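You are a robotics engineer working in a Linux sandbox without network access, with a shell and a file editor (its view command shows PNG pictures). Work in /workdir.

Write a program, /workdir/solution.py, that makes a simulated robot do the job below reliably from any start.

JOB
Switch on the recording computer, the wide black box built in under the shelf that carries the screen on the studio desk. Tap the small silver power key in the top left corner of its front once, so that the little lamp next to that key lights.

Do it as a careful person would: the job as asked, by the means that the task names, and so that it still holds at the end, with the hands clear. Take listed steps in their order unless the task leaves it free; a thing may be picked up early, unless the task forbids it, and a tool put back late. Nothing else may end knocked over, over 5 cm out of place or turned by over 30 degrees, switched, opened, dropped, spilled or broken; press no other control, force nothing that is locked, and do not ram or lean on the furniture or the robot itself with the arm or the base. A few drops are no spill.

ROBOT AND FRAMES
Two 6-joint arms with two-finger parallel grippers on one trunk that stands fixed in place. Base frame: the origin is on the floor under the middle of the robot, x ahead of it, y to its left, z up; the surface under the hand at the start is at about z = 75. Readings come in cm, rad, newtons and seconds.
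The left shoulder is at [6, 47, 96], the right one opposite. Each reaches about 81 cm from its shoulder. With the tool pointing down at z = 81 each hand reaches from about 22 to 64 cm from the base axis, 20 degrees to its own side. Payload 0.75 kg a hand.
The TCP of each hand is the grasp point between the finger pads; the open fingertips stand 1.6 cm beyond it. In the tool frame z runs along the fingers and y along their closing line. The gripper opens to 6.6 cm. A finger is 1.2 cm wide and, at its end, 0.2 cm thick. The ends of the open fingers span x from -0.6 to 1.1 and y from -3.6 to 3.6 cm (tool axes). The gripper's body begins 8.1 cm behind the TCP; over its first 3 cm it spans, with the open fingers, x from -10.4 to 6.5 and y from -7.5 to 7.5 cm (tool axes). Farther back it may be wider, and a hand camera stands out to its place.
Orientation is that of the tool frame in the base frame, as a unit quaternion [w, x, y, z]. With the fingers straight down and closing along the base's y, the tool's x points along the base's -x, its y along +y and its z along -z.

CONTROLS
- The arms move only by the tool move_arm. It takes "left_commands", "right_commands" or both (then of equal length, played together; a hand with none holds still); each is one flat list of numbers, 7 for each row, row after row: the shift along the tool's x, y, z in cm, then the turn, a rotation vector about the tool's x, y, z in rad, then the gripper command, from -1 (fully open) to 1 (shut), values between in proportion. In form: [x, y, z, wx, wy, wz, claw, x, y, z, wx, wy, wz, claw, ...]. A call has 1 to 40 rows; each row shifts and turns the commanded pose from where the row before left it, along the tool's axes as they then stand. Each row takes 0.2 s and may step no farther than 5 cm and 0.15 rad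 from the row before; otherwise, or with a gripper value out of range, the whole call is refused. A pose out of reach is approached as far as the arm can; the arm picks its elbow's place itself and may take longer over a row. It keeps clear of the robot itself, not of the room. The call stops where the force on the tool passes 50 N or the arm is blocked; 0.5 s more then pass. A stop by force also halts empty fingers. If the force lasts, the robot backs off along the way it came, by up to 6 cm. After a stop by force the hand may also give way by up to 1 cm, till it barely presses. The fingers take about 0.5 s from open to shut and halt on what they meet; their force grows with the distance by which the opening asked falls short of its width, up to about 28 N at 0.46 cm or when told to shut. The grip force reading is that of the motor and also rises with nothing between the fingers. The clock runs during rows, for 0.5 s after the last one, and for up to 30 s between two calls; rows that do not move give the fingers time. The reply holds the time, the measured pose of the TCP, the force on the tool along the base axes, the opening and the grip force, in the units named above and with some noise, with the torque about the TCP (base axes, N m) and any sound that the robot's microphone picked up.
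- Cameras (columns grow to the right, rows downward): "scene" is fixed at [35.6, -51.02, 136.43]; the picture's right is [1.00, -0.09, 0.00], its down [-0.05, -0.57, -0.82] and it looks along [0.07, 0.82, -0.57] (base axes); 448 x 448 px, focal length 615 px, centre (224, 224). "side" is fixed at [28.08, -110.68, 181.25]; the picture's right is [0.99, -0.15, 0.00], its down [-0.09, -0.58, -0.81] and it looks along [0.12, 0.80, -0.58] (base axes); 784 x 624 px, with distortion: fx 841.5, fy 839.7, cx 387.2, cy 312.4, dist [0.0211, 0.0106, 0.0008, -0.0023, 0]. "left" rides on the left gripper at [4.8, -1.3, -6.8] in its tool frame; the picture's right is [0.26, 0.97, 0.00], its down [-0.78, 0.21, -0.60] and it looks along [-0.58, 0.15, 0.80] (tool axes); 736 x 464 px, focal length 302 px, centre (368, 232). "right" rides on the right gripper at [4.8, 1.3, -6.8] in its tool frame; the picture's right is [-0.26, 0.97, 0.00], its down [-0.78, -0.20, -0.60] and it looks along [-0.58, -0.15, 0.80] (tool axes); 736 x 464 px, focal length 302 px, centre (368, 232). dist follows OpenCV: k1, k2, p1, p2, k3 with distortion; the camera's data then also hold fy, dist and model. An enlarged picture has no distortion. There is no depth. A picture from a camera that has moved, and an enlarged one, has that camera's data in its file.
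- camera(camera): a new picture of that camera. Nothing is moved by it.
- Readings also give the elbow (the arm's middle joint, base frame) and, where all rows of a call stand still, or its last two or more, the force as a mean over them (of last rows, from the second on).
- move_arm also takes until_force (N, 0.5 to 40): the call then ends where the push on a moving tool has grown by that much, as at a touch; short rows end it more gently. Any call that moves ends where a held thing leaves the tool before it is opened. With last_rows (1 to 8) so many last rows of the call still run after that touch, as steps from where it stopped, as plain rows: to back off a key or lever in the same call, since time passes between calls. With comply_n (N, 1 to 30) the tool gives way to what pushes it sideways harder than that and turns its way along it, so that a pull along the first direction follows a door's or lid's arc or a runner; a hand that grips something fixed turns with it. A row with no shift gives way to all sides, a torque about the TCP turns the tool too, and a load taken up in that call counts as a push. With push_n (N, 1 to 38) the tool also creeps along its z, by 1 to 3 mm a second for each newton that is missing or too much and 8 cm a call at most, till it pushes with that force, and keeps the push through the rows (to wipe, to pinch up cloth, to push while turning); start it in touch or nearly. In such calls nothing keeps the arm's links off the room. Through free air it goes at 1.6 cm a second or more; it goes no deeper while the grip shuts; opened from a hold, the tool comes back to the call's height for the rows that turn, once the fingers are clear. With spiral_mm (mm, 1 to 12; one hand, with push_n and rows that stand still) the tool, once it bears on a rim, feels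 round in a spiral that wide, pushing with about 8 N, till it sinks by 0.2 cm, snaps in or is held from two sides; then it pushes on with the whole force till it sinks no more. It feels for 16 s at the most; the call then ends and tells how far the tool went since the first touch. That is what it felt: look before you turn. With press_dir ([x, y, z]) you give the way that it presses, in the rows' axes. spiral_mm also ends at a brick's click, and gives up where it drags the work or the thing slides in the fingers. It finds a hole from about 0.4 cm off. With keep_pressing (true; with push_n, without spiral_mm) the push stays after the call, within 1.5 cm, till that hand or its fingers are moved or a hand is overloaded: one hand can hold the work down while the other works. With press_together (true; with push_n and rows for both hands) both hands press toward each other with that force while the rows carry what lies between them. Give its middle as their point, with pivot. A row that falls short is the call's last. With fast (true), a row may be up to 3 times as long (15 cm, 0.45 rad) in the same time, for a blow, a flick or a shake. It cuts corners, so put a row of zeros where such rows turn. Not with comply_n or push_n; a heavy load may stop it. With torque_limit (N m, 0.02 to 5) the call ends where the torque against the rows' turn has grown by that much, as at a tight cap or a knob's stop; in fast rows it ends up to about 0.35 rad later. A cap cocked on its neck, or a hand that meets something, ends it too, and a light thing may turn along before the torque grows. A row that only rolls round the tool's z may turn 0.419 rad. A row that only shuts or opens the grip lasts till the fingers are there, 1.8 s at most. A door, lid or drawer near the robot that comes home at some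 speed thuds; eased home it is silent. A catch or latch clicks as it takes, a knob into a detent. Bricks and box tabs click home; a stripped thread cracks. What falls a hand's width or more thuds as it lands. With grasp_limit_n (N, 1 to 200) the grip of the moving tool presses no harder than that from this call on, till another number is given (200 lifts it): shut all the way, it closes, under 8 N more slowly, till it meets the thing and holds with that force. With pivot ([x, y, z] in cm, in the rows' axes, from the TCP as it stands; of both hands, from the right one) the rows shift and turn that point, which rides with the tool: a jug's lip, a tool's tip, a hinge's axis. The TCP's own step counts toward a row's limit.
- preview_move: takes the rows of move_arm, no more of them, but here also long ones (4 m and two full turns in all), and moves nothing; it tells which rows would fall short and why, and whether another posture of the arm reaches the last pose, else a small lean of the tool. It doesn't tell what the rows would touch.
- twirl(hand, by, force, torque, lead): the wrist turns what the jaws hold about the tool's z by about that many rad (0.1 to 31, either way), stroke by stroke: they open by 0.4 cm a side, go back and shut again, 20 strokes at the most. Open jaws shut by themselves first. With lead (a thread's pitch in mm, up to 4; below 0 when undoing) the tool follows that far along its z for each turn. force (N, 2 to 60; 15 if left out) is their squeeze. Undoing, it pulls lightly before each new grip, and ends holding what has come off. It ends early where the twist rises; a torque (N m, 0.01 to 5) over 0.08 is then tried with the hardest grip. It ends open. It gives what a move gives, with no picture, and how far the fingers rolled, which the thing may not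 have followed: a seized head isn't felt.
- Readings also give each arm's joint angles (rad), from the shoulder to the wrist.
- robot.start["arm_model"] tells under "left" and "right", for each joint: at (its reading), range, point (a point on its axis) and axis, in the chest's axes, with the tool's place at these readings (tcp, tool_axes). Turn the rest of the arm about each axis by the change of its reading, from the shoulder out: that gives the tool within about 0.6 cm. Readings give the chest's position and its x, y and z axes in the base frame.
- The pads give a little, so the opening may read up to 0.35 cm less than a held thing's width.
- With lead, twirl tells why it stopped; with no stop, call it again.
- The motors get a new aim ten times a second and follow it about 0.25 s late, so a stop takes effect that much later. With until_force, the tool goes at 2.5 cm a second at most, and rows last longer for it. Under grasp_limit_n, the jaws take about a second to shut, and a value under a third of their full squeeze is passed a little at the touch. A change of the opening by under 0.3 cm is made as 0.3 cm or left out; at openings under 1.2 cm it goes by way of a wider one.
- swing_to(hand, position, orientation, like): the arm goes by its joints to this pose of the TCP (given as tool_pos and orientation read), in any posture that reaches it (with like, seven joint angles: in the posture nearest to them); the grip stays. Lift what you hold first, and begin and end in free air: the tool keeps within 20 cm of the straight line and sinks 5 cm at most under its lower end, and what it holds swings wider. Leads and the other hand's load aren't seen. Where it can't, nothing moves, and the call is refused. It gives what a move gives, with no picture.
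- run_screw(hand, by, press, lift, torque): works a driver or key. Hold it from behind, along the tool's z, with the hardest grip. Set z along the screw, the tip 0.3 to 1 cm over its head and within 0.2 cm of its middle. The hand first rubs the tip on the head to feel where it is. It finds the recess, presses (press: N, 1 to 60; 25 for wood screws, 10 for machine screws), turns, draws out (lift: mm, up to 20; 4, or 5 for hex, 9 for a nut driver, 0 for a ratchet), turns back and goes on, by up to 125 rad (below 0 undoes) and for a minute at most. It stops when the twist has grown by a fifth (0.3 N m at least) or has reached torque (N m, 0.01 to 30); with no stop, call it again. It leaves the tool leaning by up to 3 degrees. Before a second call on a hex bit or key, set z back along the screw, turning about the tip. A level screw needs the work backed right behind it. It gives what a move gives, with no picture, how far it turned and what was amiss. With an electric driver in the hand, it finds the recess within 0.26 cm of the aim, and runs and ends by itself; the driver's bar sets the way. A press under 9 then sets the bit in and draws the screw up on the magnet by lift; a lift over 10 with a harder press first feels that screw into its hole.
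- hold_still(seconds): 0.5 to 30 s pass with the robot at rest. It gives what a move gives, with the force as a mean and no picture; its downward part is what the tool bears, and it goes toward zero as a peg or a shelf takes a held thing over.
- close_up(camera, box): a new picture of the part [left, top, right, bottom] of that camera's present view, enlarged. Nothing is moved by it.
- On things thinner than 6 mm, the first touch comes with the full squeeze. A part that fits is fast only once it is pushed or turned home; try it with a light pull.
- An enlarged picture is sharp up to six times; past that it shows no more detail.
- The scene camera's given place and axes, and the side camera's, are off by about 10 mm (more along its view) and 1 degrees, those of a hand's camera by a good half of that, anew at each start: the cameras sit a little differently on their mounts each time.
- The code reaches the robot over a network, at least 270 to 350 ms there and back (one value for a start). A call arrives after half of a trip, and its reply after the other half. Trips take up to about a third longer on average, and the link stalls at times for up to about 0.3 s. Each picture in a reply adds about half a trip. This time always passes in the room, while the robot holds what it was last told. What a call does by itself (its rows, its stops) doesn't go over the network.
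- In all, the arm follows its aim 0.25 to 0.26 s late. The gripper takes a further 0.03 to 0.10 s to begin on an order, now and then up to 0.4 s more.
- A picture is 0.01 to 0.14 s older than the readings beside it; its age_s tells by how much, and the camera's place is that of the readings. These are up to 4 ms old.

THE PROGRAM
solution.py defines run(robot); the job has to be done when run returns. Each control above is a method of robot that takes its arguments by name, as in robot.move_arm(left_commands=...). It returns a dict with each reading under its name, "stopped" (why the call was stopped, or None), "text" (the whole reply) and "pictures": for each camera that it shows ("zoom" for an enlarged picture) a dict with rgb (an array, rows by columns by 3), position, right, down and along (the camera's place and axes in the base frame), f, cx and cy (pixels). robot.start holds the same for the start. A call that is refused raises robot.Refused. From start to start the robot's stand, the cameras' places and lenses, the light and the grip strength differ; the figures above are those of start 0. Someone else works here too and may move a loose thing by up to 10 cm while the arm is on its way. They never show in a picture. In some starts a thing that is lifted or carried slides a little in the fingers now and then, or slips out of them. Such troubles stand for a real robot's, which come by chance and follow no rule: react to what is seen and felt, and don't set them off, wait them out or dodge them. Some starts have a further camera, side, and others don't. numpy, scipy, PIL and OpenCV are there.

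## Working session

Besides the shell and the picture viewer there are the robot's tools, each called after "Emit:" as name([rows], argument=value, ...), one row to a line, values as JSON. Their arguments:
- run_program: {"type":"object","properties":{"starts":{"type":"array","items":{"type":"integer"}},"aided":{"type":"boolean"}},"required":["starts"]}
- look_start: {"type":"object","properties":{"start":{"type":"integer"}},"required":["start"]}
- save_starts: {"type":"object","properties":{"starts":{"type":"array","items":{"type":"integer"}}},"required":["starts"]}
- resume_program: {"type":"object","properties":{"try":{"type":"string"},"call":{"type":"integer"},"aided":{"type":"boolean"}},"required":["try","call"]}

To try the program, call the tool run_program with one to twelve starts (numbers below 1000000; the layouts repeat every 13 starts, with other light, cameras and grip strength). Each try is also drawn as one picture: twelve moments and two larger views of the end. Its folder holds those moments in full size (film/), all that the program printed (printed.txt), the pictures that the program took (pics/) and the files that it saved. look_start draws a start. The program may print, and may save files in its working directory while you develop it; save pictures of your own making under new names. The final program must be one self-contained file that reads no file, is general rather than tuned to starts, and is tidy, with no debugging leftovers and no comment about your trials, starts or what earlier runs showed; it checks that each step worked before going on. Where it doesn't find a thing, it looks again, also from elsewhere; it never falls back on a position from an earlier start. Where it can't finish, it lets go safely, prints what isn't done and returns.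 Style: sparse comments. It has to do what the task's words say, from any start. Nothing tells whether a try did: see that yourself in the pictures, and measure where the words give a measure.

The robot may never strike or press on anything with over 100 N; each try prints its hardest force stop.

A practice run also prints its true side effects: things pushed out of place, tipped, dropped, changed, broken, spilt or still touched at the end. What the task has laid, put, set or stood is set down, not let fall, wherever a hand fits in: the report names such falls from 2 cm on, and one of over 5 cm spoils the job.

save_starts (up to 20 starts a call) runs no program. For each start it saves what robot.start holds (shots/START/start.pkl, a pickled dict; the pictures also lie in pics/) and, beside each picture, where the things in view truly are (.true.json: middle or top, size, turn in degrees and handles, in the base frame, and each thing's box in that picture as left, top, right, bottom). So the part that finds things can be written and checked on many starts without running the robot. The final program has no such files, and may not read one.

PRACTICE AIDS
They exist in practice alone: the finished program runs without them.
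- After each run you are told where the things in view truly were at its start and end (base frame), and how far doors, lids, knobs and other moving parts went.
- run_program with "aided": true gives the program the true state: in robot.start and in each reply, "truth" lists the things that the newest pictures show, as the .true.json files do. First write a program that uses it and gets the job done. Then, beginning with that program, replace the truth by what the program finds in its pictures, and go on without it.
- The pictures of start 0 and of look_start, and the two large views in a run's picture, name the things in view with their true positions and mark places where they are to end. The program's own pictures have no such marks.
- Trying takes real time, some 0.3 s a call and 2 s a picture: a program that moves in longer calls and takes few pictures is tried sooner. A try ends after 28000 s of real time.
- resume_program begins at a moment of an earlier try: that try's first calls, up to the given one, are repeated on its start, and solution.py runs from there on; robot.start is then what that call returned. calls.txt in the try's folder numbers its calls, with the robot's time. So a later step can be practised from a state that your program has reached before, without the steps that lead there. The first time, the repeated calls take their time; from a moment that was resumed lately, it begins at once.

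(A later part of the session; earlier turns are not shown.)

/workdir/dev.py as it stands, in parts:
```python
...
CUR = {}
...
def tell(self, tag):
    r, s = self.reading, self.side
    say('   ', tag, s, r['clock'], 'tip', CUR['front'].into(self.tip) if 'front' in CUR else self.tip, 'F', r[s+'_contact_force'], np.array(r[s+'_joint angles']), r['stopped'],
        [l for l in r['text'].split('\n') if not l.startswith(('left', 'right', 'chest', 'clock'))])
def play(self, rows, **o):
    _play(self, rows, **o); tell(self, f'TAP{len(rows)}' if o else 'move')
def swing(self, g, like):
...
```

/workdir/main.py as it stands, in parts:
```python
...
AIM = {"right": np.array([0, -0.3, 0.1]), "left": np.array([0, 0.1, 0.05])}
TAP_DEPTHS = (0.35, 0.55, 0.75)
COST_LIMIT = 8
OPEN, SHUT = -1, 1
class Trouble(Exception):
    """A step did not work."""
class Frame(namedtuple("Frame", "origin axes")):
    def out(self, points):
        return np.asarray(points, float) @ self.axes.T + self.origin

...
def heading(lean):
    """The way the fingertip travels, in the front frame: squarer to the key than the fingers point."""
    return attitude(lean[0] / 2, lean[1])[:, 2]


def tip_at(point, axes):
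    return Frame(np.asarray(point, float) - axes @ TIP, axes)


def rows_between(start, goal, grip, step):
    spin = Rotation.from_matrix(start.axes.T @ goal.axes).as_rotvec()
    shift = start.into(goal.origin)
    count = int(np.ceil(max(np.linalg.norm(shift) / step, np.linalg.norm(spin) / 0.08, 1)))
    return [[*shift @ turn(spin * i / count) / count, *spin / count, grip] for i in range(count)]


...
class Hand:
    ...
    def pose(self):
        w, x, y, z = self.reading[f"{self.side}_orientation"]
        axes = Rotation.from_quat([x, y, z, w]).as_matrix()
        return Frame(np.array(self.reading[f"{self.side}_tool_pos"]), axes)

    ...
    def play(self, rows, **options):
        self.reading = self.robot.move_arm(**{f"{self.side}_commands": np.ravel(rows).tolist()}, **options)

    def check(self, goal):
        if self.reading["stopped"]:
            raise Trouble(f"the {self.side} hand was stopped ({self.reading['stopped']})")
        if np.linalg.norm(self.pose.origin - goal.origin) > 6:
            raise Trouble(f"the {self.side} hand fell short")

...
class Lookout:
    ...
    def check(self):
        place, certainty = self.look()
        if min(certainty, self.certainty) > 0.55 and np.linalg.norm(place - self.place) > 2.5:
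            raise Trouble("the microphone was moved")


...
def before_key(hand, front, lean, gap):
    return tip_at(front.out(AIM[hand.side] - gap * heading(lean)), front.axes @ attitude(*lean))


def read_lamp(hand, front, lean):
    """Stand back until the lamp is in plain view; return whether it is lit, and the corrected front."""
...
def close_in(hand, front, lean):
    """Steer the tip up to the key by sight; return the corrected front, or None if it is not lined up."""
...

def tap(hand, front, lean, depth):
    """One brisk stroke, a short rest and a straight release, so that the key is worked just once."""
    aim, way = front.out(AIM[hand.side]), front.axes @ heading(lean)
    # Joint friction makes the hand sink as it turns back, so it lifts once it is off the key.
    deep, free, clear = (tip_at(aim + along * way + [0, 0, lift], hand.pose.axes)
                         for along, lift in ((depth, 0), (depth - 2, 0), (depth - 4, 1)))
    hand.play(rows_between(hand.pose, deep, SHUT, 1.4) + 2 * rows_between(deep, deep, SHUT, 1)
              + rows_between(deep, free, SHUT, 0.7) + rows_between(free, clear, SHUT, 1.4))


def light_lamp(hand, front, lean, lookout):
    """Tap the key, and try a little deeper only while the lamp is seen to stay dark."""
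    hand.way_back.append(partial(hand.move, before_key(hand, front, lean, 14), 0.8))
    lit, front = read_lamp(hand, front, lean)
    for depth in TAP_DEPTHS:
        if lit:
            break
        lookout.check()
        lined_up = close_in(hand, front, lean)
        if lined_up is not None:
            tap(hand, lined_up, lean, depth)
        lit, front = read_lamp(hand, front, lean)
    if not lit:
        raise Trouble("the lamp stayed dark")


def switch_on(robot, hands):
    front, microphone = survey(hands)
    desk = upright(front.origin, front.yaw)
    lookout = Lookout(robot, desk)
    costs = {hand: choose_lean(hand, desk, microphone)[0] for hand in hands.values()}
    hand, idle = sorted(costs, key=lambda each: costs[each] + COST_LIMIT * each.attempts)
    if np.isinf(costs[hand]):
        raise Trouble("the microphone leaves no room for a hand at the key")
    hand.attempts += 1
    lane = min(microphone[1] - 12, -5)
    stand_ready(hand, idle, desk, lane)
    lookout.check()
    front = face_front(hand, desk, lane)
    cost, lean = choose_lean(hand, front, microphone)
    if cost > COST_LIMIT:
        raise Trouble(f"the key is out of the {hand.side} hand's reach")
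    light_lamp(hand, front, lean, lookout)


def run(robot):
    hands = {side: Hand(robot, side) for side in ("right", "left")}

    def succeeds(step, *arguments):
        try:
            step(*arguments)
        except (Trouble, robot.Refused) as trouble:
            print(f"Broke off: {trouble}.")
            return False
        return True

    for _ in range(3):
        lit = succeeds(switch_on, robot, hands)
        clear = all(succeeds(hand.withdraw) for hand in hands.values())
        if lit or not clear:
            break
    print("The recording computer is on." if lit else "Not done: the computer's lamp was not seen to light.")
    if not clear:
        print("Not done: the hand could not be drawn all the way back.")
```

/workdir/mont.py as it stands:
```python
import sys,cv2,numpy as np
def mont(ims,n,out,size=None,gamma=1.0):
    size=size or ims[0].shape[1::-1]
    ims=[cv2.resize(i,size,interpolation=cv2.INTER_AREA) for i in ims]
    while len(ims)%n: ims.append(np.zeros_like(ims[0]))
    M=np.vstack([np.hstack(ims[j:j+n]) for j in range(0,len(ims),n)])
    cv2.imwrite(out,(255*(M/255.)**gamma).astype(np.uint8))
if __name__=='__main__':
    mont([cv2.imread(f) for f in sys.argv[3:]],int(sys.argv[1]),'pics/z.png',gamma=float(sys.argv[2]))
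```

```bash
cd /workdir && cp main.py main_v6.py && python - <<'E'
s=open('main.py').read()
s=s.replace('TAP_DEPTHS = (0.35, 0.55, 0.75)\n','TAP_DEPTH = 0.62\n')
a=s.index('def tap(hand'); b=s.index('def switch_on')
s=s[:a]+'''def tap(hand, front, lean, depth):
    """One brisk stroke and a straight release, so that the key is worked just once."""
    aim, way = front.out(AIM[hand.side]), front.axes @ heading(lean)
    # Joint friction makes the hand sink as it turns back, so it lifts once it is off the key.
    deep, free, clear = (tip_at(aim + along * way + [0, 0, lift], hand.pose.axes)
                         for along, lift in ((depth, 0), (depth - 2, 0), (depth - 4, 1)))
    hand.play(rows_between(hand.pose, deep, SHUT, 1.5) + rows_between(deep, free, SHUT, 0.7)
              + rows_between(free, clear, SHUT, 1.4))


def light_lamp(hand, front, lean, lookout):
    """Tap the key, and try another depth only while the lamp is seen to stay dark."""
    hand.way_back.append(partial(hand.move, before_key(hand, front, lean, 14), 0.8))
    lit, front = read_lamp(hand, front, lean)
    depth = TAP_DEPTH
    for _ in range(3):
        if lit:
            break
        lookout.check()
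        lined_up = close_in(hand, front, lean)
        if lined_up is not None:
            tap(hand, lined_up, lean, depth)
            depth += -0.05 if hand.reading["stopped"] else 0.15
        lit, front = read_lamp(hand, front, lean)
    if not lit:
        raise Trouble("the lamp stayed dark")


'''+s[b:]
open('main.py','w').write(s)
d=open('dev.py').read()
d=d.replace("tell(self, f'TAP{len(rows)}' if o else 'move')","tell(self, f'TAP{len(rows)}' if CUR.pop('tap', 0) else 'move')")
d=d.replace("def run(robot):","_tap = tap\ndef tap(*a):\n    CUR['tap'] = 1; _tap(*a)\ndef run(robot):")
open('dev.py','w').write(d)
E
cat main.py dev.py > solution.py; python -c "import solution"; awk 'length>112' main.py
```

```text
(no output)
```

Emit:
run_program(starts=[300,301,302,303,304,305,306,307,308,309,310,311])

```text
start 300: the program ran to its end; ended at 56 s after 32 calls; force stops 0; side effects: none; picture: runs/049_start300/film.png
truly, at the start (base frame, cm): recording computer power button middle [58.9, -5.0, 84.8], slid to -0.0 (shut 0.0, open 0.3); desk microphone middle [50.1, 3.3, 89.3], turned -5.0 degrees; recording computer gain knob middle [56.8, -20.9, 80.6], turned to -0.0 degrees (shut 0.0, open 270.0); recording computer monitor knob middle [56.1, -28.3, 80.6], turned to 135.0 degrees (shut 0.0, open 270.0); escape key middle [24.6, -37.3, 76.8], slid to -0.0 (shut 0.0, open 0.3); recording computer phones knob middle [55.4, -35.8, 80.6], turned to 135.0 degrees (shut 0.0, open 270.0); recording computer phantom power switch middle [56.9, -12.8, 79.9], turned to -0.0 degrees (shut 0.0, open 50.0); trackball middle [41.8, -42.6, 77.5], turned -25.0 degrees; microphone lead middle [53.8, -8.8, 75.8]; space bar middle [24.0, -48.2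, 76.8], slid to -0.0 (shut 0.0, open 0.3); wide screen middle [69.6, -38.6, 112.8], turned -95.0 degrees; computer keyboard middle [28.5, -56.5, 76.2], turned -93.0 degrees
truly, at the end (base frame, cm): recording computer power button middle [58.9, -5.0, 84.8], slid to -0.0 (shut 0.0, open 0.3); desk microphone middle [50.1, 3.3, 89.3], turned -5.0 degrees; microphone lead middle [53.8, -8.8, 75.8]; recording computer phantom power switch middle [56.9, -12.8, 79.9], turned to -0.0 degrees (shut 0.0, open 50.0); escape key middle [24.6, -37.3, 76.8], slid to -0.0 (shut 0.0, open 0.3); recording computer gain knob middle [56.8, -20.9, 80.6], turned to -0.0 degrees (shut 0.0, open 270.0); recording computer monitor knob middle [56.1, -28.3, 80.6], turned to 135.0 degrees (shut 0.0, open 270.0); trackball middle [41.8, -42.6, 77.5], turned -25.0 degrees; recording computer phones knob middle [55.4, -35.8, 80.6], turned to 135.0 degrees (shut 0.0, open 270.0); space bar middle [24.0, -48.2, 76.8], slid to -0.0 (shut 0.0, open 0.3)
truly, parts that move: recording computer power button slides from 0 (shut) to 3 (open) mm: -0 at the start, -0 to -0 on the way, -0 at the end; recording computer gain knob turns from 0 (shut) to 270 (open) degrees: -0 at the start, -0 to -0 on the way, -0 at the end; recording computer monitor knob turns from 0 (shut) to 270 (open) degrees: 135 at the start, 135 to 135 on the way, 135 at the end; escape key slides from 0 (shut) to 3 (open) mm: -0 at the start, -0 to -0 on the way, -0 at the end; recording computer phones knob turns from 0 (shut) to 270 (open) degrees: 135 at the start, 135 to 135 on the way, 135 at the end; recording computer phantom power switch turns from 0 (shut) to 50 (open) degrees: -0 at the start, -0 to -0 on the way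, -0 at the end; space bar slides from 0 (shut) to 3 (open) mm: -0 at the start, -0 to -0 on the way, -0 at the end
The recording computer is on.

start 301: the program ran to its end; ended at 51 s after 32 calls; force stops 0; side effects: none; picture: runs/049_start301/film.png
truly, at the start (base frame, cm): recording computer power button middle [64.0, -36.4, 85.4], slid to -0.0 (shut 0.0, open 0.3); desk microphone middle [55.3, -28.1, 89.8], turned -5.0 degrees; escape key middle [29.9, -68.8, 77.3], slid to -0.0 (shut 0.0, open 0.3)
truly, at the end (base frame, cm): recording computer power button middle [64.0, -36.4, 85.4], slid to -0.0 (shut 0.0, open 0.3); desk microphone middle [55.3, -28.1, 89.8], turned -5.0 degrees; microphone lead middle [59.0, -40.2, 76.3]; recording computer phantom power switch middle [62.0, -44.3, 80.4], turned to -0.0 degrees (shut 0.0, open 50.0); recording computer gain knob middle [62.0, -52.3, 81.1], turned to 0.0 degrees (shut 0.0, open 270.0); escape key middle [29.9, -68.8, 77.3], slid to -0.0 (shut 0.0, open 0.3); recording computer monitor knob middle [61.3, -59.8, 81.1], turned to 135.0 degrees (shut 0.0, open 270.0); trackball middle [47.0, -74.1, 78.0], turned -25.0 degrees; recording computer phones knob middle [60.7, -67.2, 81.1], turned to 135.0 degrees (shut 0.0, open 270.0); space bar middle [29.3, -79.7, 77.3], slid to -0.0 (shut 0.0, open 0.3)
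truly, parts that move: recording computer power button slides from 0 (shut) to 3 (open) mm: -0 at the start, -0 to -0 on the way, -0 at the end; escape key slides from 0 (shut) to 3 (open) mm: -0 at the start, -0 to -0 on the way, -0 at the end; recording computer phantom power switch turns from 0 (shut) to 50 (open) degrees: -0 at the start, -0 to -0 on the way, -0 at the end; recording computer gain knob turns from 0 (shut) to 270 (open) degrees: 0 at the start, 0 to 0 on the way, 0 at the end; recording computer monitor knob turns from 0 (shut) to 270 (open) degrees: 135 at the start, 135 to 135 on the way, 135 at the end; recording computer phones knob turns from 0 (shut) to 270 (open) degrees: 135 at the start, 135 to 135 on the way, 135 at the end; space bar slides from 0 (shut) to 3 (open) mm: -0 at the start, -0 to -0 on the way, -0 at the end
The recording computer is on.

start 302: the program ran to its end; ended at 53 s after 32 calls; force stops 0; side effects: none; picture: runs/049_start302/film.png
truly, at the start (base frame, cm): recording computer power button middle [62.7, 8.1, 84.0], slid to -0.0 (shut 0.0, open 0.3); desk microphone middle [52.9, 15.0, 88.4], turned 3.0 degrees; escape key middle [33.5, -28.8, 75.9], slid to -0.0 (shut 0.0, open 0.3); trackball middle [51.3, -31.6, 76.6], turned -17.0 degrees; recording computer gain knob middle [62.9, -7.9, 79.7], turned to -0.0 degrees (shut 0.0, open 270.0); recording computer monitor knob middle [63.4, -15.4, 79.7], turned to 135.0 degrees (shut 0.0, open 270.0); space bar middle [34.5, -39.8, 75.9], slid to -0.0 (shut 0.0, open 0.3); recording computer phantom power switch middle [61.9, 0.0, 79.0], turned to -0.0 degrees (shut 0.0, open 50.0); recording computer phones knob middle [63.8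, -22.9, 79.7], turned to 135.0 degrees (shut 0.0, open 270.0); microphone lead middle [58.3, 3.6, 74.9]
truly, at the end (base frame, cm): recording computer power button middle [62.7, 8.1, 84.0], slid to -0.0 (shut 0.0, open 0.3); escape key middle [33.5, -28.8, 75.9], slid to -0.0 (shut 0.0, open 0.3); desk microphone middle [52.9, 15.0, 88.4], turned 3.0 degrees; space bar middle [34.5, -39.8, 75.9], slid to -0.0 (shut 0.0, open 0.3); trackball middle [51.3, -31.6, 76.6], turned -17.0 degrees; computer keyboard middle [40.1, -47.3, 75.4], turned -85.0 degrees; microphone lead middle [58.3, 3.6, 74.9]; recording computer phantom power switch middle [61.9, 0.0, 79.0], turned to -0.0 degrees (shut 0.0, open 50.0); enter key middle [35.7, -52.7, 75.9], slid to -0.0 (shut 0.0, open 0.3); recording computer gain knob middle [62.9, -7.9, 79.7], turned to -0.0 degrees (shut 0.0, open 270.0); recording computer phones knob middle [63.8, -22.9, 79.7], turned to 135.0 degrees (shut 0.0, open 270.0); desk mat middle [44.6, -54.8, 74.6], turned 5.0 degrees; recording computer monitor knob middle [63.4, -15.4, 79.7], turned to 135.0 degrees (shut 0.0, open 270.0); headphone amplifier left knob middle [67.9, -51.7, 77.7], turned to 0.0 degrees (shut 0.0, open 270.0)
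truly, parts that move: recording computer power button slides from 0 (shut) to 3 (open) mm: -0 at the start, -0 to -0 on the way, -0 at the end; escape key slides from 0 (shut) to 3 (open) mm: -0 at the start, -0 to -0 on the way, -0 at the end; recording computer gain knob turns from 0 (shut) to 270 (open) degrees: -0 at the start, -0 to -0 on the way, -0 at the end; recording computer monitor knob turns from 0 (shut) to 270 (open) degrees: 135 at the start, 135 to 135 on the way, 135 at the end; space bar slides from 0 (shut) to 3 (open) mm: -0 at the start, -0 to -0 on the way, -0 at the end; recording computer phantom power switch turns from 0 (shut) to 50 (open) degrees: -0 at the start, -0 to -0 on the way, -0 at the end; recording computer phones knob turns from 0 (shut) to 270 (open) degrees: 135 at the start, 135 to 135 on the way, 135 at the end; headphone amplifier left knob turns from 0 (shut) to 270 (open) degrees: 0 at the start, 0 to 0 on the way, 0 at the end
The recording computer is on.

start 303: the program ran to its end; ended at 54 s after 32 calls; force stops 0; side effects: none; picture: runs/049_start303/film.png
truly, at the start (base frame, cm): recording computer power button middle [63.5, 4.5, 84.8], slid to -0.0 (shut 0.0, open 0.3); desk microphone middle [54.6, 12.6, 89.2], turned -4.0 degrees; escape key middle [30.0, -28.6, 76.7], slid to -0.0 (shut 0.0, open 0.3); recording computer gain knob middle [61.8, -11.4, 80.5], turned to -0.0 degrees (shut 0.0, open 270.0); recording computer monitor knob middle [61.3, -18.9, 80.5], turned to 135.0 degrees (shut 0.0, open 270.0); trackball middle [47.3, -33.5, 77.4], turned -24.0 degrees; recording computer phantom power switch middle [61.7, -3.4, 79.8], turned to -0.0 degrees (shut 0.0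, open 50.0); microphone lead middle [58.6, 0.5, 75.7]; recording computer phones knob middle [60.8, -26.4, 80.5], turned to 135.0 degrees (shut 0.0, open 270.0); space bar middle [29.7, -39.6, 76.7], slid to -0.0 (shut 0.0, open 0.3); computer keyboard middle [34.4, -47.7, 76.2], turned -92.0 degrees
truly, at the end (base frame, cm): recording computer power button middle [63.5, 4.5, 84.8], slid to -0.0 (shut 0.0, open 0.3); escape key middle [30.0, -28.6, 76.7], slid to -0.0 (shut 0.0, open 0.3); space bar middle [29.7, -39.6, 76.7], slid to -0.0 (shut 0.0, open 0.3); desk microphone middle [54.6, 12.6, 89.2], turned -4.0 degrees; trackball middle [47.3, -33.5, 77.4], turned -24.0 degrees; computer keyboard middle [34.4, -47.7, 76.2], turned -92.0 degrees; microphone lead middle [58.6, 0.5, 75.7]; recording computer phantom power switch middle [61.7, -3.4, 79.8], turned to -0.0 degrees (shut 0.0, open 50.0); enter key middle [29.3, -52.6, 76.7], slid to -0.0 (shut 0.0, open 0.3); recording computer gain knob middle [61.8, -11.4, 80.5], turned to -0.0 degrees (shut 0.0, open 270.0); recording computer monitor knob middle [61.3, -18.9, 80.5], turned to 135.0 degrees (shut 0.0, open 270.0); desk mat middle [37.9, -55.7, 75.4], turned -2.0 degrees; recording computer phones knob middle [60.8, -26.4, 80.5], turned to 135.0 degrees (shut 0.0, open 270.0); headphone amplifier left knob middle [61.4, -55.5, 78.5], turned to 0.0 degrees (shut 0.0, open 270.0)
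truly, parts that move: recording computer power button slides from 0 (shut) to 3 (open) mm: -0 at the start, -0 to -0 on the way, -0 at the end; escape key slides from 0 (shut) to 3 (open) mm: -0 at the start, -0 to -0 on the way, -0 at the end; recording computer gain knob turns from 0 (shut) to 270 (open) degrees: -0 at the start, -0 to -0 on the way, -0 at the end; recording computer monitor knob turns from 0 (shut) to 270 (open) degrees: 135 at the start, 135 to 135 on the way, 135 at the end; recording computer phantom power switch turns from 0 (shut) to 50 (open) degrees: -0 at the start, -0 to -0 on the way, -0 at the end; recording computer phones knob turns from 0 (shut) to 270 (open) degrees: 135 at the start, 135 to 135 on the way, 135 at the end; space bar slides from 0 (shut) to 3 (open) mm: -0 at the start, -0 to -0 on the way, -0 at the end; headphone amplifier left knob turns from 0 (shut) to 270 (open) degrees: 0 at the start, 0 to 0 on the way, 0 at the end
The recording computer is on.

start 304: the program ran to its end; ended at 52 s after 32 calls; force stops 0; side effects: none; picture: runs/049_start304/film.png
truly, at the start (base frame, cm): recording computer power button middle [59.0, 5.8, 83.9], slid to -0.0 (shut 0.0, open 0.3); desk microphone middle [49.7, 13.5, 88.3], turned -1.0 degrees; escape key middle [27.0, -28.7, 75.8], slid to -0.0 (shut 0.0, open 0.3); microphone lead middle [54.3, 1.7, 74.8]; far studio speaker middle [85.9, 33.3, 107.6], turned -91.0 degrees; recording computer gain knob middle [58.0, -10.1, 79.6], turned to -0.0 degrees (shut 0.0, open 270.0); trackball middle [44.5, -32.9, 76.5], turned -21.0 degrees; recording computer monitor knob middle [57.8, -17.6, 79.6], turned to 135.0 degrees (shut 0.0,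 open 270.0); recording computer phantom power switch middle [57.6, -2.1, 78.9], turned to -0.0 degrees (shut 0.0, open 50.0); space bar middle [27.2, -39.7, 75.8], slid to -0.0 (shut 0.0, open 0.3); recording computer phones knob middle [57.7, -25.1, 79.6], turned to 135.0 degrees (shut 0.0, open 270.0)
truly, at the end (base frame, cm): recording computer power button middle [59.0, 5.8, 83.9], slid to -0.0 (shut 0.0, open 0.3); desk microphone middle [49.7, 13.5, 88.3], turned -1.0 degrees; escape key middle [27.0, -28.7, 75.8], slid to -0.0 (shut 0.0, open 0.3); space bar middle [27.2, -39.7, 75.8], slid to -0.0 (shut 0.0, open 0.3); trackball middle [44.5, -32.9, 76.5], turned -21.0 degrees; microphone lead middle [54.3, 1.7, 74.8]; computer keyboard middle [32.2, -47.6, 75.3], turned -89.0 degrees; recording computer phantom power switch middle [57.6, -2.1, 78.9], turned to -0.0 degrees (shut 0.0, open 50.0); recording computer gain knob middle [58.0, -10.1, 79.6], turned to -0.0 degrees (shut 0.0, open 270.0); enter key middle [27.4, -52.7, 75.8], slid to -0.0 (shut 0.0, open 0.3); recording computer phones knob middle [57.7, -25.1, 79.6], turned to 135.0 degrees (shut 0.0, open 270.0); recording computer monitor knob middle [57.8, -17.6, 79.6], turned to 135.0 degrees (shut 0.0, open 270.0); desk mat middle [36.1, -55.4, 74.5], turned 0.0 degrees; headphone amplifier left knob middle [59.6, -54.2, 77.6], turned to 0.0 degrees (shut 0.0, open 270.0)
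truly, parts that move: recording computer power button slides from 0 (shut) to 3 (open) mm: -0 at the start, -0 to -0 on the way, -0 at the end; escape key slides from 0 (shut) to 3 (open) mm: -0 at the start, -0 to -0 on the way, -0 at the end; recording computer gain knob turns from 0 (shut) to 270 (open) degrees: -0 at the start, -0 to -0 on the way, -0 at the end; recording computer monitor knob turns from 0 (shut) to 270 (open) degrees: 135 at the start, 135 to 135 on the way, 135 at the end; recording computer phantom power switch turns from 0 (shut) to 50 (open) degrees: -0 at the start, -0 to -0 on the way, -0 at the end; space bar slides from 0 (shut) to 3 (open) mm: -0 at the start, -0 to -0 on the way, -0 at the end; recording computer phones knob turns from 0 (shut) to 270 (open) degrees: 135 at the start, 135 to 135 on the way, 135 at the end; headphone amplifier left knob turns from 0 (shut) to 270 (open) degrees: 0 at the start, 0 to 0 on the way, 0 at the end
The recording computer is on.

start 305: the program ran to its end; ended at 51 s after 32 calls; force stops 0; side effects: none; picture: runs/049_start305/film.png
truly, at the start (base frame, cm): recording computer power button middle [61.6, 0.5, 84.7], slid to -0.0 (shut 0.0, open 0.3); desk microphone middle [52.2, 8.1, 89.2], turned -1.0 degrees; escape key middle [29.9, -34.3, 76.6], slid to -0.0 (shut 0.0, open 0.3); recording computer gain knob middle [60.7, -15.5, 80.4], turned to -0.0 degrees (shut 0.0, open 270.0); recording computer phantom power switch middle [60.2, -7.5, 79.8], turned to -0.0 degrees (shut 0.0, open 50.0); recording computer monitor knob middle [60.6, -23.0, 80.4], turned to 135.0 degrees (shut 0.0, open 270.0); microphone lead middle [56.9, -3.7, 75.7]; trackball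 middle [47.4, -38.3, 77.4], turned -21.0 degrees; recording computer phones knob middle [60.5, -30.5, 80.4], turned to 135.0 degrees (shut 0.0, open 270.0); space bar middle [30.2, -45.3, 76.6], slid to -0.0 (shut 0.0, open 0.3)
truly, at the end (base frame, cm): recording computer power button middle [61.9, 0.5, 84.7], slid to 0.3 (shut 0.0, open 0.3); desk microphone middle [52.2, 8.1, 89.2], turned -1.0 degrees; microphone lead middle [56.9, -3.7, 75.7]; recording computer phantom power switch middle [60.2, -7.5, 79.8], turned to -0.0 degrees (shut 0.0, open 50.0); recording computer gain knob middle [60.7, -15.5, 80.4], turned to -0.0 degrees (shut 0.0, open 270.0); escape key middle [29.9, -34.3, 76.6], slid to -0.0 (shut 0.0, open 0.3); recording computer monitor knob middle [60.6, -23.0, 80.4], turned to 135.0 degrees (shut 0.0, open 270.0); trackball middle [47.4, -38.3, 77.4], turned -21.0 degrees; recording computer phones knob middle [60.5, -30.5, 80.4], turned to 135.0 degrees (shut 0.0, open 270.0)
truly, parts that move: recording computer power button slides from 0 (shut) to 3 (open) mm: -0 at the start, -0 to 3 on the way, 3 at the end; escape key slides from 0 (shut) to 3 (open) mm: -0 at the start, -0 to -0 on the way, -0 at the end; recording computer gain knob turns from 0 (shut) to 270 (open) degrees: -0 at the start, -0 to -0 on the way, -0 at the end; recording computer phantom power switch turns from 0 (shut) to 50 (open) degrees: -0 at the start, -0 to -0 on the way, -0 at the end; recording computer monitor knob turns from 0 (shut) to 270 (open) degrees: 135 at the start, 135 to 135 on the way, 135 at the end; recording computer phones knob turns from 0 (shut) to 270 (open) degrees: 135 at the start, 135 to 135 on the way, 135 at the end; space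 bar slides from 0 (shut) to 3 (open) mm: -0 at the start, -0 to -0 on the way, -0 at the end
The recording computer is on.

start 306: the program ran to its end; ended at 52 s after 32 calls; force stops 0; side effects: none; picture: runs/049_start306/film.png
truly, at the start (base frame, cm): recording computer power button middle [59.8, 9.2, 84.3], slid to -0.0 (shut 0.0, open 0.3); desk microphone middle [50.0, 16.3, 88.8], turned 2.0 degrees; escape key middle [29.9, -27.2, 76.2], slid to -0.0 (shut 0.0, open 0.3); microphone lead middle [55.3, 4.8, 75.3]; recording computer phantom power switch middle [58.8, 1.1, 79.4], turned to -0.0 degrees (shut 0.0, open 50.0); recording computer gain knob middle [59.7, -6.8, 80.0], turned to -0.0 degrees (shut 0.0, open 270.0); trackball middle [47.6, -30.3, 77.0], turned -18.0 degrees; space bar middle [30.8, -38.2, 76.2], slid to -0.0 (shut 0.0, open 0.3); recording computer monitor knob middle [60.0, -14.3, 80.0], turned to 135.0 degrees (shut 0.0, open 270.0); recording computer phones knob middle [60.3, -21.8, 80.0], turned to 135.0 degrees (shut 0.0, open 270.0)
truly, at the end (base frame, cm): recording computer power button middle [59.8, 9.2, 84.3], slid to -0.0 (shut 0.0, open 0.3); escape key middle [29.9, -27.2, 76.2], slid to -0.0 (shut 0.0, open 0.3); desk microphone middle [50.0, 16.3, 88.8], turned 2.0 degrees; space bar middle [30.8, -38.2, 76.2], slid to -0.0 (shut 0.0, open 0.3); trackball middle [47.6, -30.3, 77.0], turned -18.0 degrees; computer keyboard middle [36.2, -45.8, 75.7], turned -86.0 degrees; microphone lead middle [55.3, 4.8, 75.3]; enter key middle [31.7, -51.1, 76.2], slid to -0.0 (shut 0.0, open 0.3); recording computer phantom power switch middle [58.8, 1.1, 79.4], turned to -0.0 degrees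 (shut 0.0, open 50.0); recording computer gain knob middle [59.7, -6.8, 80.0], turned to -0.0 degrees (shut 0.0, open 270.0); desk mat middle [40.6, -53.4, 75.0], turned 4.0 degrees; recording computer phones knob middle [60.3, -21.8, 80.0], turned to 135.0 degrees (shut 0.0, open 270.0); recording computer monitor knob middle [60.0, -14.3, 80.0], turned to 135.0 degrees (shut 0.0, open 270.0)
truly, parts that move: recording computer power button slides from 0 (shut) to 3 (open) mm: -0 at the start, -0 to -0 on the way, -0 at the end; escape key slides from 0 (shut) to 3 (open) mm: -0 at the start, -0 to -0 on the way, -0 at the end; recording computer phantom power switch turns from 0 (shut) to 50 (open) degrees: -0 at the start, -0 to -0 on the way, -0 at the end; recording computer gain knob turns from 0 (shut) to 270 (open) degrees: -0 at the start, -0 to -0 on the way, -0 at the end; space bar slides from 0 (shut) to 3 (open) mm: -0 at the start, -0 to -0 on the way, -0 at the end; recording computer monitor knob turns from 0 (shut) to 270 (open) degrees: 135 at the start, 135 to 135 on the way, 135 at the end; recording computer phones knob turns from 0 (shut) to 270 (open) degrees: 135 at the start, 135 to 135 on the way, 135 at the end; enter key slides from 0 (shut) to 3 (open) mm: -0 at the start, -0 to -0 on the way, -0 at the end
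The recording computer is on.

start 307: the program ran to its end; ended at 53 s after 32 calls; force stops 0; side effects: none; picture: runs/049_start307/film.png
truly, at the start (base frame, cm): recording computer power button middle [59.7, -5.6, 84.2], slid to -0.0 (shut 0.0, open 0.3); desk microphone middle [51.1, 2.9, 88.6], turned -6.0 degrees; recording computer gain knob middle [57.3, -21.4, 79.9], turned to -0.0 degrees (shut 0.0, open 270.0); recording computer phantom power switch middle [57.6, -13.4, 79.2], turned to -0.0 degrees (shut 0.0, open 50.0); recording computer monitor knob middle [56.5, -28.9, 79.9], turned to 135.0 degrees (shut 0.0, open 270.0); microphone lead middle [54.6, -9.3, 75.1]; recording computer phones knob middle [55.7, -36.3, 79.9], turned to 135.0 degrees (shut 0.0, open 270.0); trackball middle [41.9, -42.9, 76.8], turned -26.0 degrees; wide screen middle [69.8, -39.4, 112.2], turned -96.0 degrees
truly, at the end (base frame, cm): recording computer power button middle [59.7, -5.6, 84.2], slid to -0.0 (shut 0.0, open 0.3); desk microphone middle [51.1, 2.9, 88.6], turned -6.0 degrees; microphone lead middle [54.6, -9.3, 75.1]; recording computer phantom power switch middle [57.6, -13.4, 79.2], turned to -0.0 degrees (shut 0.0, open 50.0); escape key middle [24.8, -37.2, 76.1], slid to -0.0 (shut 0.0, open 0.3); recording computer gain knob middle [57.3, -21.4, 79.9], turned to -0.0 degrees (shut 0.0, open 270.0); recording computer monitor knob middle [56.5, -28.9, 79.9], turned to 135.0 degrees (shut 0.0, open 270.0); trackball middle [41.9, -42.9, 76.8], turned -26.0 degrees; recording computer phones knob middle [55.7, -36.3, 79.9], turned to 135.0 degrees (shut 0.0, open 270.0)
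truly, parts that move: recording computer power button slides from 0 (shut) to 3 (open) mm: -0 at the start, -0 to -0 on the way, -0 at the end; recording computer gain knob turns from 0 (shut) to 270 (open) degrees: -0 at the start, -0 to -0 on the way, -0 at the end; recording computer phantom power switch turns from 0 (shut) to 50 (open) degrees: -0 at the start, -0 to -0 on the way, -0 at the end; recording computer monitor knob turns from 0 (shut) to 270 (open) degrees: 135 at the start, 135 to 135 on the way, 135 at the end; recording computer phones knob turns from 0 (shut) to 270 (open) degrees: 135 at the start, 135 to 135 on the way, 135 at the end; escape key slides from 0 (shut) to 3 (open) mm: -0 at the start, -0 to -0 on the way, -0 at the end
The recording computer is on.

start 308: the program ran to its end; ended at 52 s after 32 calls; force stops 0; side effects: none; picture: runs/049_start308/film.png
truly, at the start (base frame, cm): recording computer power button middle [59.5, 6.1, 84.1], slid to -0.0 (shut 0.0, open 0.3); desk microphone middle [50.2, 13.8, 88.5], turned -1.0 degrees; microphone lead middle [54.7, 1.9, 75.0]; recording computer phantom power switch middle [58.0, -1.9, 79.1], turned to -0.0 degrees (shut 0.0, open 50.0); escape key middle [27.5, -28.5, 76.0], slid to -0.0 (shut 0.0, open 0.3); recording computer gain knob middle [58.5, -9.9, 79.8], turned to -0.0 degrees (shut 0.0, open 270.0); recording computer monitor knob middle [58.3, -17.4, 79.8], turned to 135.0 degrees (shut 0.0, open 270.0); trackball middle [45.0, -32.6, 76.7], turned -21.0 degrees; space bar middle [27.7, -39.5, 76.0], slid to -0.0 (shut 0.0, open 0.3); recording computer phones knob middle [58.2, -24.9, 79.8], turned to 135.0 degrees (shut 0.0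, open 270.0)
truly, at the end (base frame, cm): recording computer power button middle [59.5, 6.1, 84.1], slid to -0.0 (shut 0.0, open 0.3); escape key middle [27.5, -28.5, 76.0], slid to -0.0 (shut 0.0, open 0.3); desk microphone middle [50.2, 13.8, 88.5], turned -1.0 degrees; space bar middle [27.7, -39.5, 76.0], slid to -0.0 (shut 0.0, open 0.3); trackball middle [45.0, -32.6, 76.7], turned -21.0 degrees; computer keyboard middle [32.7, -47.4, 75.5], turned -89.0 degrees; microphone lead middle [54.7, 1.9, 75.0]; recording computer phantom power switch middle [58.0, -1.9, 79.1], turned to -0.0 degrees (shut 0.0, open 50.0); enter key middle [27.9, -52.5, 76.0], slid to -0.0 (shut 0.0, open 0.3); recording computer gain knob middle [58.5, -9.9, 79.8], turned to -0.0 degrees (shut 0.0, open 270.0); desk mat middle [36.6, -55.2, 74.7], turned 0.0 degrees; recording computer phones knob middle [58.2, -24.9, 79.8], turned to 135.0 degrees (shut 0.0, open 270.0); recording computer monitor knob middle [58.3, -17.4, 79.8], turned to 135.0 degrees (shut 0.0, open 270.0)
truly, parts that move: recording computer power button slides from 0 (shut) to 3 (open) mm: -0 at the start, -0 to -0 on the way, -0 at the end; recording computer phantom power switch turns from 0 (shut) to 50 (open) degrees: -0 at the start, -0 to -0 on the way, -0 at the end; escape key slides from 0 (shut) to 3 (open) mm: -0 at the start, -0 to -0 on the way, -0 at the end; recording computer gain knob turns from 0 (shut) to 270 (open) degrees: -0 at the start, -0 to -0 on the way, -0 at the end; recording computer monitor knob turns from 0 (shut) to 270 (open) degrees: 135 at the start, 135 to 135 on the way, 135 at the end; space bar slides from 0 (shut) to 3 (open) mm: -0 at the start, -0 to -0 on the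 way, -0 at the end; recording computer phones knob turns from 0 (shut) to 270 (open) degrees: 135 at the start, 135 to 135 on the way, 135 at the end; enter key slides from 0 (shut) to 3 (open) mm: -0 at the start, -0 to -0 on the way, -0 at the end
The recording computer is on.

start 309: the program ran to its end; ended at 53 s after 32 calls; force stops 0; side effects: none; picture: runs/049_start309/film.png
truly, at the start (base frame, cm): recording computer power button middle [58.7, 0.5, 85.3], slid to -0.0 (shut 0.0, open 0.3); desk microphone middle [49.3, 8.0, 89.7], turned 0.0 degrees; escape key middle [27.5, -34.7, 77.2], slid to -0.0 (shut 0.0, open 0.3); recording computer gain knob middle [58.1, -15.5, 81.0], turned to -0.0 degrees (shut 0.0, open 270.0); recording computer monitor knob middle [58.1, -23.0, 81.0], turned to 135.0 degrees (shut 0.0, open 270.0); recording computer phantom power switch middle [57.4, -7.5, 80.3], turned to -0.0 degrees (shut 0.0, open 50.0); microphone lead middle [54.1, -3.8, 76.2]; trackball middle [45.1, -38.5, 77.9], turned -20.0 degrees; recording computer phones knob middle [58.1, -30.5, 81.0], turned to 135.0 degrees (shut 0.0, open 270.0); space bar middle [27.9, -45.7, 77.2], slid to -0.0 (shut 0.0, open 0.3); wide screen middle [72.5, -32.0, 113.3], turned -90.0 degrees
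truly, at the end (base frame, cm): recording computer power button middle [58.7, 0.5, 85.3], slid to -0.0 (shut 0.0, open 0.3); desk microphone middle [49.3, 8.0, 89.7], turned 0.0 degrees; microphone lead middle [54.1, -3.8, 76.2]; recording computer phantom power switch middle [57.4, -7.5, 80.3], turned to -0.0 degrees (shut 0.0, open 50.0); recording computer gain knob middle [58.1, -15.5, 81.0], turned to -0.0 degrees (shut 0.0, open 270.0); escape key middle [27.5, -34.7, 77.2], slid to -0.0 (shut 0.0, open 0.3); recording computer monitor knob middle [58.1, -23.0, 81.0], turned to 135.0 degrees (shut 0.0, open 270.0); trackball middle [45.1, -38.5, 77.9], turned -20.0 degrees; recording computer phones knob middle [58.1, -30.5, 81.0], turned to 135.0 degrees (shut 0.0, open 270.0); space bar middle [27.9, -45.7, 77.2], slid to -0.0 (shut 0.0, open 0.3)
truly, parts that move: recording computer power button slides from 0 (shut) to 3 (open) mm: -0 at the start, -0 to -0 on the way, -0 at the end; escape key slides from 0 (shut) to 3 (open) mm: -0 at the start, -0 to -0 on the way, -0 at the end; recording computer gain knob turns from 0 (shut) to 270 (open) degrees: -0 at the start, -0 to -0 on the way, -0 at the end; recording computer monitor knob turns from 0 (shut) to 270 (open) degrees: 135 at the start, 135 to 135 on the way, 135 at the end; recording computer phantom power switch turns from 0 (shut) to 50 (open) degrees: -0 at the start, -0 to -0 on the way, -0 at the end; recording computer phones knob turns from 0 (shut) to 270 (open) degrees: 135 at the start, 135 to 135 on the way, 135 at the end; space bar slides from 0 (shut) to 3 (open) mm: -0 at the start, -0 to -0 on the way, -0 at the end
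The recording computer is on.

start 310: the program ran to its end; ended at 53 s after 32 calls; force stops 0; side effects: none; picture: runs/049_start310/film.png
truly, at the start (base frame, cm): recording computer power button middle [58.5, 9.1, 84.5], slid to -0.0 (shut 0.0, open 0.3); desk microphone middle [48.7, 16.2, 88.9], turned 3.0 degrees; recording computer gain knob middle [58.5, -6.9, 80.2], turned to -0.0 degrees (shut 0.0, open 270.0); escape key middle [28.8, -27.4, 76.4], slid to -0.0 (shut 0.0, open 0.3); recording computer phantom power switch middle [57.6, 1.1, 79.5], turned to -0.0 degrees (shut 0.0, open 50.0); recording computer monitor knob middle [58.9, -14.4, 80.2], turned to 135.0 degrees (shut 0.0, open 270.0); microphone lead middle [54.0, 4.7, 75.4]; recording computer phones knob middle [59.2, -21.9, 80.2], turned to 135.0 degrees (shut 0.0, open 270.0); trackball middle [46.6, -30.4, 77.1], turned -17.0 degrees; space bar middle [29.7, -38.4, 76.4], slid to -0.0 (shut 0.0, open 0.3); wide screen middle [73.6, -22.7, 112.5], turned -87.0 degrees
truly, at the end (base frame, cm): recording computer power button middle [58.5, 9.1, 84.5], slid to -0.0 (shut 0.0, open 0.3); escape key middle [28.8, -27.4, 76.4], slid to -0.0 (shut 0.0, open 0.3); desk microphone middle [48.7, 16.2, 88.9], turned 3.0 degrees; space bar middle [29.7, -38.4, 76.4], slid to -0.0 (shut 0.0, open 0.3); trackball middle [46.6, -30.4, 77.1], turned -17.0 degrees; computer keyboard middle [35.2, -46.0, 75.9], turned -85.0 degrees; microphone lead middle [54.0, 4.7, 75.4]; recording computer phantom power switch middle [57.6, 1.1, 79.5], turned to -0.0 degrees (shut 0.0, open 50.0); enter key middle [30.7, -51.3, 76.4], slid to -0.0 (shut 0.0, open 0.3); recording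 computer gain knob middle [58.5, -6.9, 80.2], turned to -0.0 degrees (shut 0.0, open 270.0); desk mat middle [39.6, -53.5, 75.1], turned 4.0 degrees; recording computer phones knob middle [59.2, -21.9, 80.2], turned to 135.0 degrees (shut 0.0, open 270.0); recording computer monitor knob middle [58.9, -14.4, 80.2], turned to 135.0 degrees (shut 0.0, open 270.0)
truly, parts that move: recording computer power button slides from 0 (shut) to 3 (open) mm: -0 at the start, -0 to -0 on the way, -0 at the end; recording computer gain knob turns from 0 (shut) to 270 (open) degrees: -0 at the start, -0 to -0 on the way, -0 at the end; escape key slides from 0 (shut) to 3 (open) mm: -0 at the start, -0 to -0 on the way, -0 at the end; recording computer phantom power switch turns from 0 (shut) to 50 (open) degrees: -0 at the start, -0 to -0 on the way, -0 at the end; recording computer monitor knob turns from 0 (shut) to 270 (open) degrees: 135 at the start, 135 to 135 on the way, 135 at the end; recording computer phones knob turns from 0 (shut) to 270 (open) degrees: 135 at the start, 135 to 135 on the way, 135 at the end; space bar slides from 0 (shut) to 3 (open) mm: -0 at the start, -0 to -0 on the way, -0 at the end; enter key slides from 0 (shut) to 3 (open) mm: -0 at the start, -0 to -0 on the way, -0 at the end
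The recording computer is on.

start 311: the program ran to its end; ended at 54 s after 32 calls; force stops 0; side effects: none; picture: runs/049_start311/film.png
truly, at the start (base frame, cm): recording computer power button middle [59.7, -5.9, 83.8], slid to -0.0 (shut 0.0, open 0.3); desk microphone middle [51.2, 2.6, 88.3], turned -6.0 degrees; recording computer phantom power switch middle [57.6, -13.7, 78.9], turned to -0.0 degrees (shut 0.0, open 50.0); recording computer gain knob middle [57.3, -21.7, 79.6], turned to -0.0 degrees (shut 0.0, open 270.0); microphone lead middle [54.6, -9.6, 74.8]; recording computer monitor knob middle [56.4, -29.2, 79.6], turned to 135.0 degrees (shut 0.0, open 270.0); escape key middle [24.7, -37.3, 75.8], slid to -0.0 (shut 0.0, open 0.3); recording computer phones knob middle [55.6, -36.6, 79.6], turned to 135.0 degrees (shut 0.0, open 270.0); trackball middle [41.7, -43.1, 76.5], turned -26.0 degrees; space bar middle [23.9, -48.3, 75.8], slid to -0.0 (shut 0.0, open 0.3)
truly, at the end (base frame, cm): recording computer power button middle [59.7, -5.9, 83.8], slid to -0.0 (shut 0.0, open 0.3); desk microphone middle [51.2, 2.6, 88.3], turned -6.0 degrees; microphone lead middle [54.6, -9.6, 74.8]; recording computer phantom power switch middle [57.6, -13.7, 78.9], turned to -0.0 degrees (shut 0.0, open 50.0); escape key middle [24.7, -37.3, 75.8], slid to -0.0 (shut 0.0, open 0.3); recording computer gain knob middle [57.3, -21.7, 79.6], turned to -0.0 degrees (shut 0.0, open 270.0); trackball middle [41.7, -43.1, 76.5], turned -26.0 degrees; recording computer phones knob middle [55.6, -36.6, 79.6], turned to 135.0 degrees (shut 0.0, open 270.0); space bar middle [23.9, -48.3, 75.8], slid to -0.0 (shut 0.0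, open 0.3)
truly, parts that move: recording computer power button slides from 0 (shut) to 3 (open) mm: -0 at the start, -0 to -0 on the way, -0 at the end; recording computer phantom power switch turns from 0 (shut) to 50 (open) degrees: -0 at the start, -0 to -0 on the way, -0 at the end; recording computer gain knob turns from 0 (shut) to 270 (open) degrees: -0 at the start, -0 to -0 on the way, -0 at the end; recording computer monitor knob turns from 0 (shut) to 270 (open) degrees: 135 at the start, 135 to 135 on the way, 135 at the end; escape key slides from 0 (shut) to 3 (open) mm: -0 at the start, -0 to -0 on the way, -0 at the end; recording computer phones knob turns from 0 (shut) to 270 (open) degrees: 135 at the start, 135 to 135 on the way, 135 at the end; space bar slides from 0 (shut) to 3 (open) mm: -0 at the start, -0 to -0 on the way, -0 at the end
The recording computer is on.
```

```bash
cd /workdir && python summ.py 049; cat runs/049_start305/log.txt | cut -c1-260
```

```text
049_start300 ('right', (0.04, (16, 10, 0))) 0.7s mount [0.91] marks [8, 9, 7, 6, 6, 6, 5, 6] [('[-1.7  -0.53  0.4 ]', "] None ['heard: click']")]
       [0.02] | [0.81] | The recording computer is on.
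049_start301 ('right', (0.09, (18, 10, 15))) 0.7s mount [0.85] marks [7, 10, 7, 7, 6, 6, 6, 7] [('[-1.67 -0.65  0.33]', "] None ['heard: click']")]
       [0.01] | [0.7] | The recording computer is on.
049_start302 ('left', (0.30, (4, 10, 60))) 0.7s mount [0.95] marks [10, 8, 7, 7, 5, 2, 2, 7] [('[-1.8   0.12  0.22]', "] None ['heard: click']")]
       [0.02] | [0.76] | The recording computer is on.
049_start303 ('left', (0.39, (0, 10, 60))) 0.8s mount [0.85] marks [11, 9, 11, 10, 9, 9, 9, 10] [('[-1.73  0.11  0.4 ]', "] None ['heard: click']")]
       [0.02] | [0.75] | The recording computer is on.
049_start304 ('left', (0.20, (8, 10, 60))) 0.7s mount [0.89] marks [11, 8, 10, 9, 9, 9, 7, 10] [('[-1.78  0.09  0.36]', "] None ['heard: click']")]
       [0.02] | [0.71] | The recording computer is on.
049_start305 ('right', (0.10, (18, 10, 0))) 0.7s mount [0.92] marks [11, 10, 7, 6, 6, 5, 5, 7] [('[-1.8  -0.48  0.43]', "] None ['heard: click']")]
       [0.02] | [0.75] | The recording computer is on.
049_start306 ('left', (0.14, (12, 10, 15))) 0.7s mount [0.91] marks [11, 8, 7, 6, 6, 6, 4, 6] [('[-1.84 -0.06  0.34]', "] None ['heard: click']")]
       [0.01] | [0.84] | The recording computer is on.
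049_start307 ('right', (0.06, (18, 10, 0))) 0.7s mount [0.86] marks [10, 10, 7, 6, 6, 5, 4, 7] [('[-1.7  -0.51  0.44]', "] None ['heard: click']")]
       [0.] | [0.7] | The recording computer is on.
049_start308 ('left', (0.18, (8, 10, 60))) 0.8s mount [0.84] marks [11, 6, 6, 3, 3, 2, 2, 5] [('[-1.79 -0.21  0.4 ]', "] None ['heard: click']")]
       [0.02] | [0.85] | The recording computer is on.
049_start309 ('right', (0.06, (18, 10, 0))) 0.8s mount [0.93] marks [11, 9, 7, 6, 6, 6, 5, 6] [('[-1.78 -0.43  0.38]', "] None ['heard: click']")]
       [0.01] | [0.81] | The recording computer is on.
049_start310 ('left', (0.09, (14, 10, 15))) 0.8s mount [0.93] marks [10, 8, 6, 6, 6, 4, 4, 6] [('[-1.73 -0.11  0.37]', "] None ['heard: click']")]
       [0.02] | [0.71] | The recording computer is on.
049_start311 ('right', (0.04, (16, 10, 0))) 0.8s mount [0.92] marks [10, 9, 7, 6, 6, 6, 5, 7] [('[-1.83 -0.53  0.4 ]', "] None ['heard: click']")]
       [0.02] | [0.68] | The recording computer is on.
    move right 2.9 tip [ 34.97 -13.1   98.18] F [8.2, 15.0, 0.6] [ 1.08 -0.01  0.    1.98 -0.71  0.74  1.16] None []
search_front [59.99  2.06 86.9 ] 0.6s
fit_front key [61.37  1.99 86.  ] d [ 1.39 -0.07 -0.9 ] rot [-0.03 -2.49  0.42] tip [-25.96 -14.91  13.31] xxxxxxxxxxx 0.2s
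find_microphone (array([-9.25,  7.25]), np.float32(0.84641075)) 0.1s
find_microphone (array([-7.5,  5.5]), np.float32(0.85609806)) 0.1s
choose_lean ('right', (np.float64(0.10161468892177734), (18, 10, 0))) 0.8s
choose_lean ('left', (np.float64(0.7327904342114958), (0, 10, 60))) 0.8s
    move right 9.2 tip [-28.82 -15.46  13.89] F [-11.2, -14.3, -7.6] [ 0.92  0.19  0.    1.51 -0.04  1.38  0.92] None []
    move left 10.2 tip [-28.26   9.41  14.84] F [12.4, -16.4, 5.0] [ 0.94  0.3   0.    1.32 -0.02  1.52  0.95] None []
    move left 12.2 tip [-28.42  23.8   15.18] F [10.2, -10.0, 4.2] [ 0.7  -0.08  0.    1.81 -0.02  1.37  0.7 ] None []
    move right 13.8 tip [-28.57  -7.21   8.58] F [-11.3, -19.0, -5.3] [ 1.01  0.5   0.    1.23 -0.02  1.4   1.  ] None []
    move right 15.4 tip [-28.53  -7.08   8.54] F [-11.4, -18.8, -4.1] [ 1.01  0.5   0.    1.23 -0.03  1.41  1.  ] None []
    move right 17.5 tip [-28.53  -7.05   8.52] F [-6.6, -11.1, -1.9] [ 1.01  0.5   0.    1.22 -0.02  1.41  1.01] None []
fit_mount [ 4.67  1.07 -6.86] 0.92 0.4s
find_microphone (array([-7.5,  5.5]), np.float32(0.8503103)) 0.1s
    swing right 22.4 tip [-17.67  -5.     6.3 ] F [3.7, 5.0, 3.9] [ 1.15  0.55  0.    1.75  1.39 -0.88 -0.45] None []
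fit_front key [60.67  2.6  86.48] d [-0.7   0.61  0.48] rot [-0.11 -3.44  1.76] tip [-17.02  -5.23   6.06] xxxx.xxxxxx 0.2s
choose_lean ('right', (np.float64(0.10057401341842638), (18, 10, 0))) 0.7s
    move right 26.3 tip [-13.12  -2.59   1.87] F [-7.8, -13.4, 6.7] [ 1.07  0.78  0.    1.65  0.96 -0.95 -0.6 ] None []
fit_front key [60.1   2.89 86.21] d [-0.57  0.28 -0.27] rot [ 0.55 -1.84  2.06] tip [-12.61  -2.81   1.79] xxxx.xxx... 0.2s
lamp_glow 0.017935038 0.0s
find_microphone (array([-7.5,  5.5]), np.float32(0.68553644)) 0.1s
    move right 29.5 tip [-8.69 -1.7   1.79] F [-9.7, -13.8, 7.2] [ 1.01  0.84  0.    1.5   0.93 -0.86 -0.63] None []
fit_front key [60.21  2.64 86.03] d [ 0.1  -0.25 -0.18] rot [ 0.02 -1.83  1.83] tip [-8.78 -1.5   1.96] xxxx.xx.... 0.2s
    move right 31.6 tip [-5.89 -1.07  1.18] F [-11.8, -15.3, 6.4] [ 0.97  0.9   0.    1.39  0.93 -0.79 -0.67] None []
fit_front key [60.29  2.47 85.89] d [ 0.08 -0.16 -0.13] rot [-0.12 -1.9   1.38] tip [-5.95 -0.96  1.32] xxxx.xx.... 0.2s
    move right 33.6 tip [-3.93 -0.92  0.7 ] F [-13.5, -17.6, 6.6] [ 0.94  0.95  0.    1.29  0.96 -0.76 -0.71] None []
fit_front key [60.27  2.33 85.78] d [-0.01 -0.14 -0.11] rot [-0.25 -2.21  1.26] tip [-3.9  -0.79  0.83] xxxx.x..... 0.2s
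    move right 35.5 tip [-2.37 -0.74  0.46] F [-15.2, -16.4, 7.5] [ 0.92  0.99  0.    1.22  0.96 -0.73 -0.74] None []
fit_front key [60.27  2.23 85.71] d [-0.   -0.1  -0.07] rot [-0.32 -2.73  1.34] tip [-2.35 -0.64  0.55] xxxx.x..... 0.2s
    move right 37.2 tip [-1.8  -0.48  0.43] F [-15.3, -17.7, 7.5] [ 0.91  1.01  0.    1.19  0.96 -0.72 -0.75] None []
    TAP7 right 39.4 tip [-3.09 -1.09 -0.82] F [14.8, 18.7, -11.9] [ 0.92  0.99  0.    1.26  0.96 -0.74 -0.74] None ['heard: click']
    move right 42.9 tip [-12.61  -1.73   3.42] F [9.1, 15.1, -10.1] [ 1.08  0.76  0.    1.64  0.98 -0.92 -0.62] None []
fit_front key [60.35  2.94 86.2 ] d [ 0.25  0.05 -0.01] rot [ 0.06 -1.95  2.22] tip [-12.81  -2.22   2.78] xxxx.xxx... 0.2s
lamp_glow 0.75143945 0.0s
    move right 44.7 tip [-13.33  -2.66   2.91] F [8.2, 13.7, -6.9] [ 1.09  0.76  0.    1.66  0.96 -0.97 -0.59] None []
    move right 46.9 tip [-17.06  -5.51   6.29] F [7.2, 15.6, -7.9] [ 1.16  0.54  0.    1.76  1.38 -0.9  -0.45] None []
    swing right 50.5 tip [-28.33  -7.48   5.66] F [-3.3, -5.1, -9.6] [ 1.02  0.54  0.    1.24 -0.03  1.4   1.  ] None []
```

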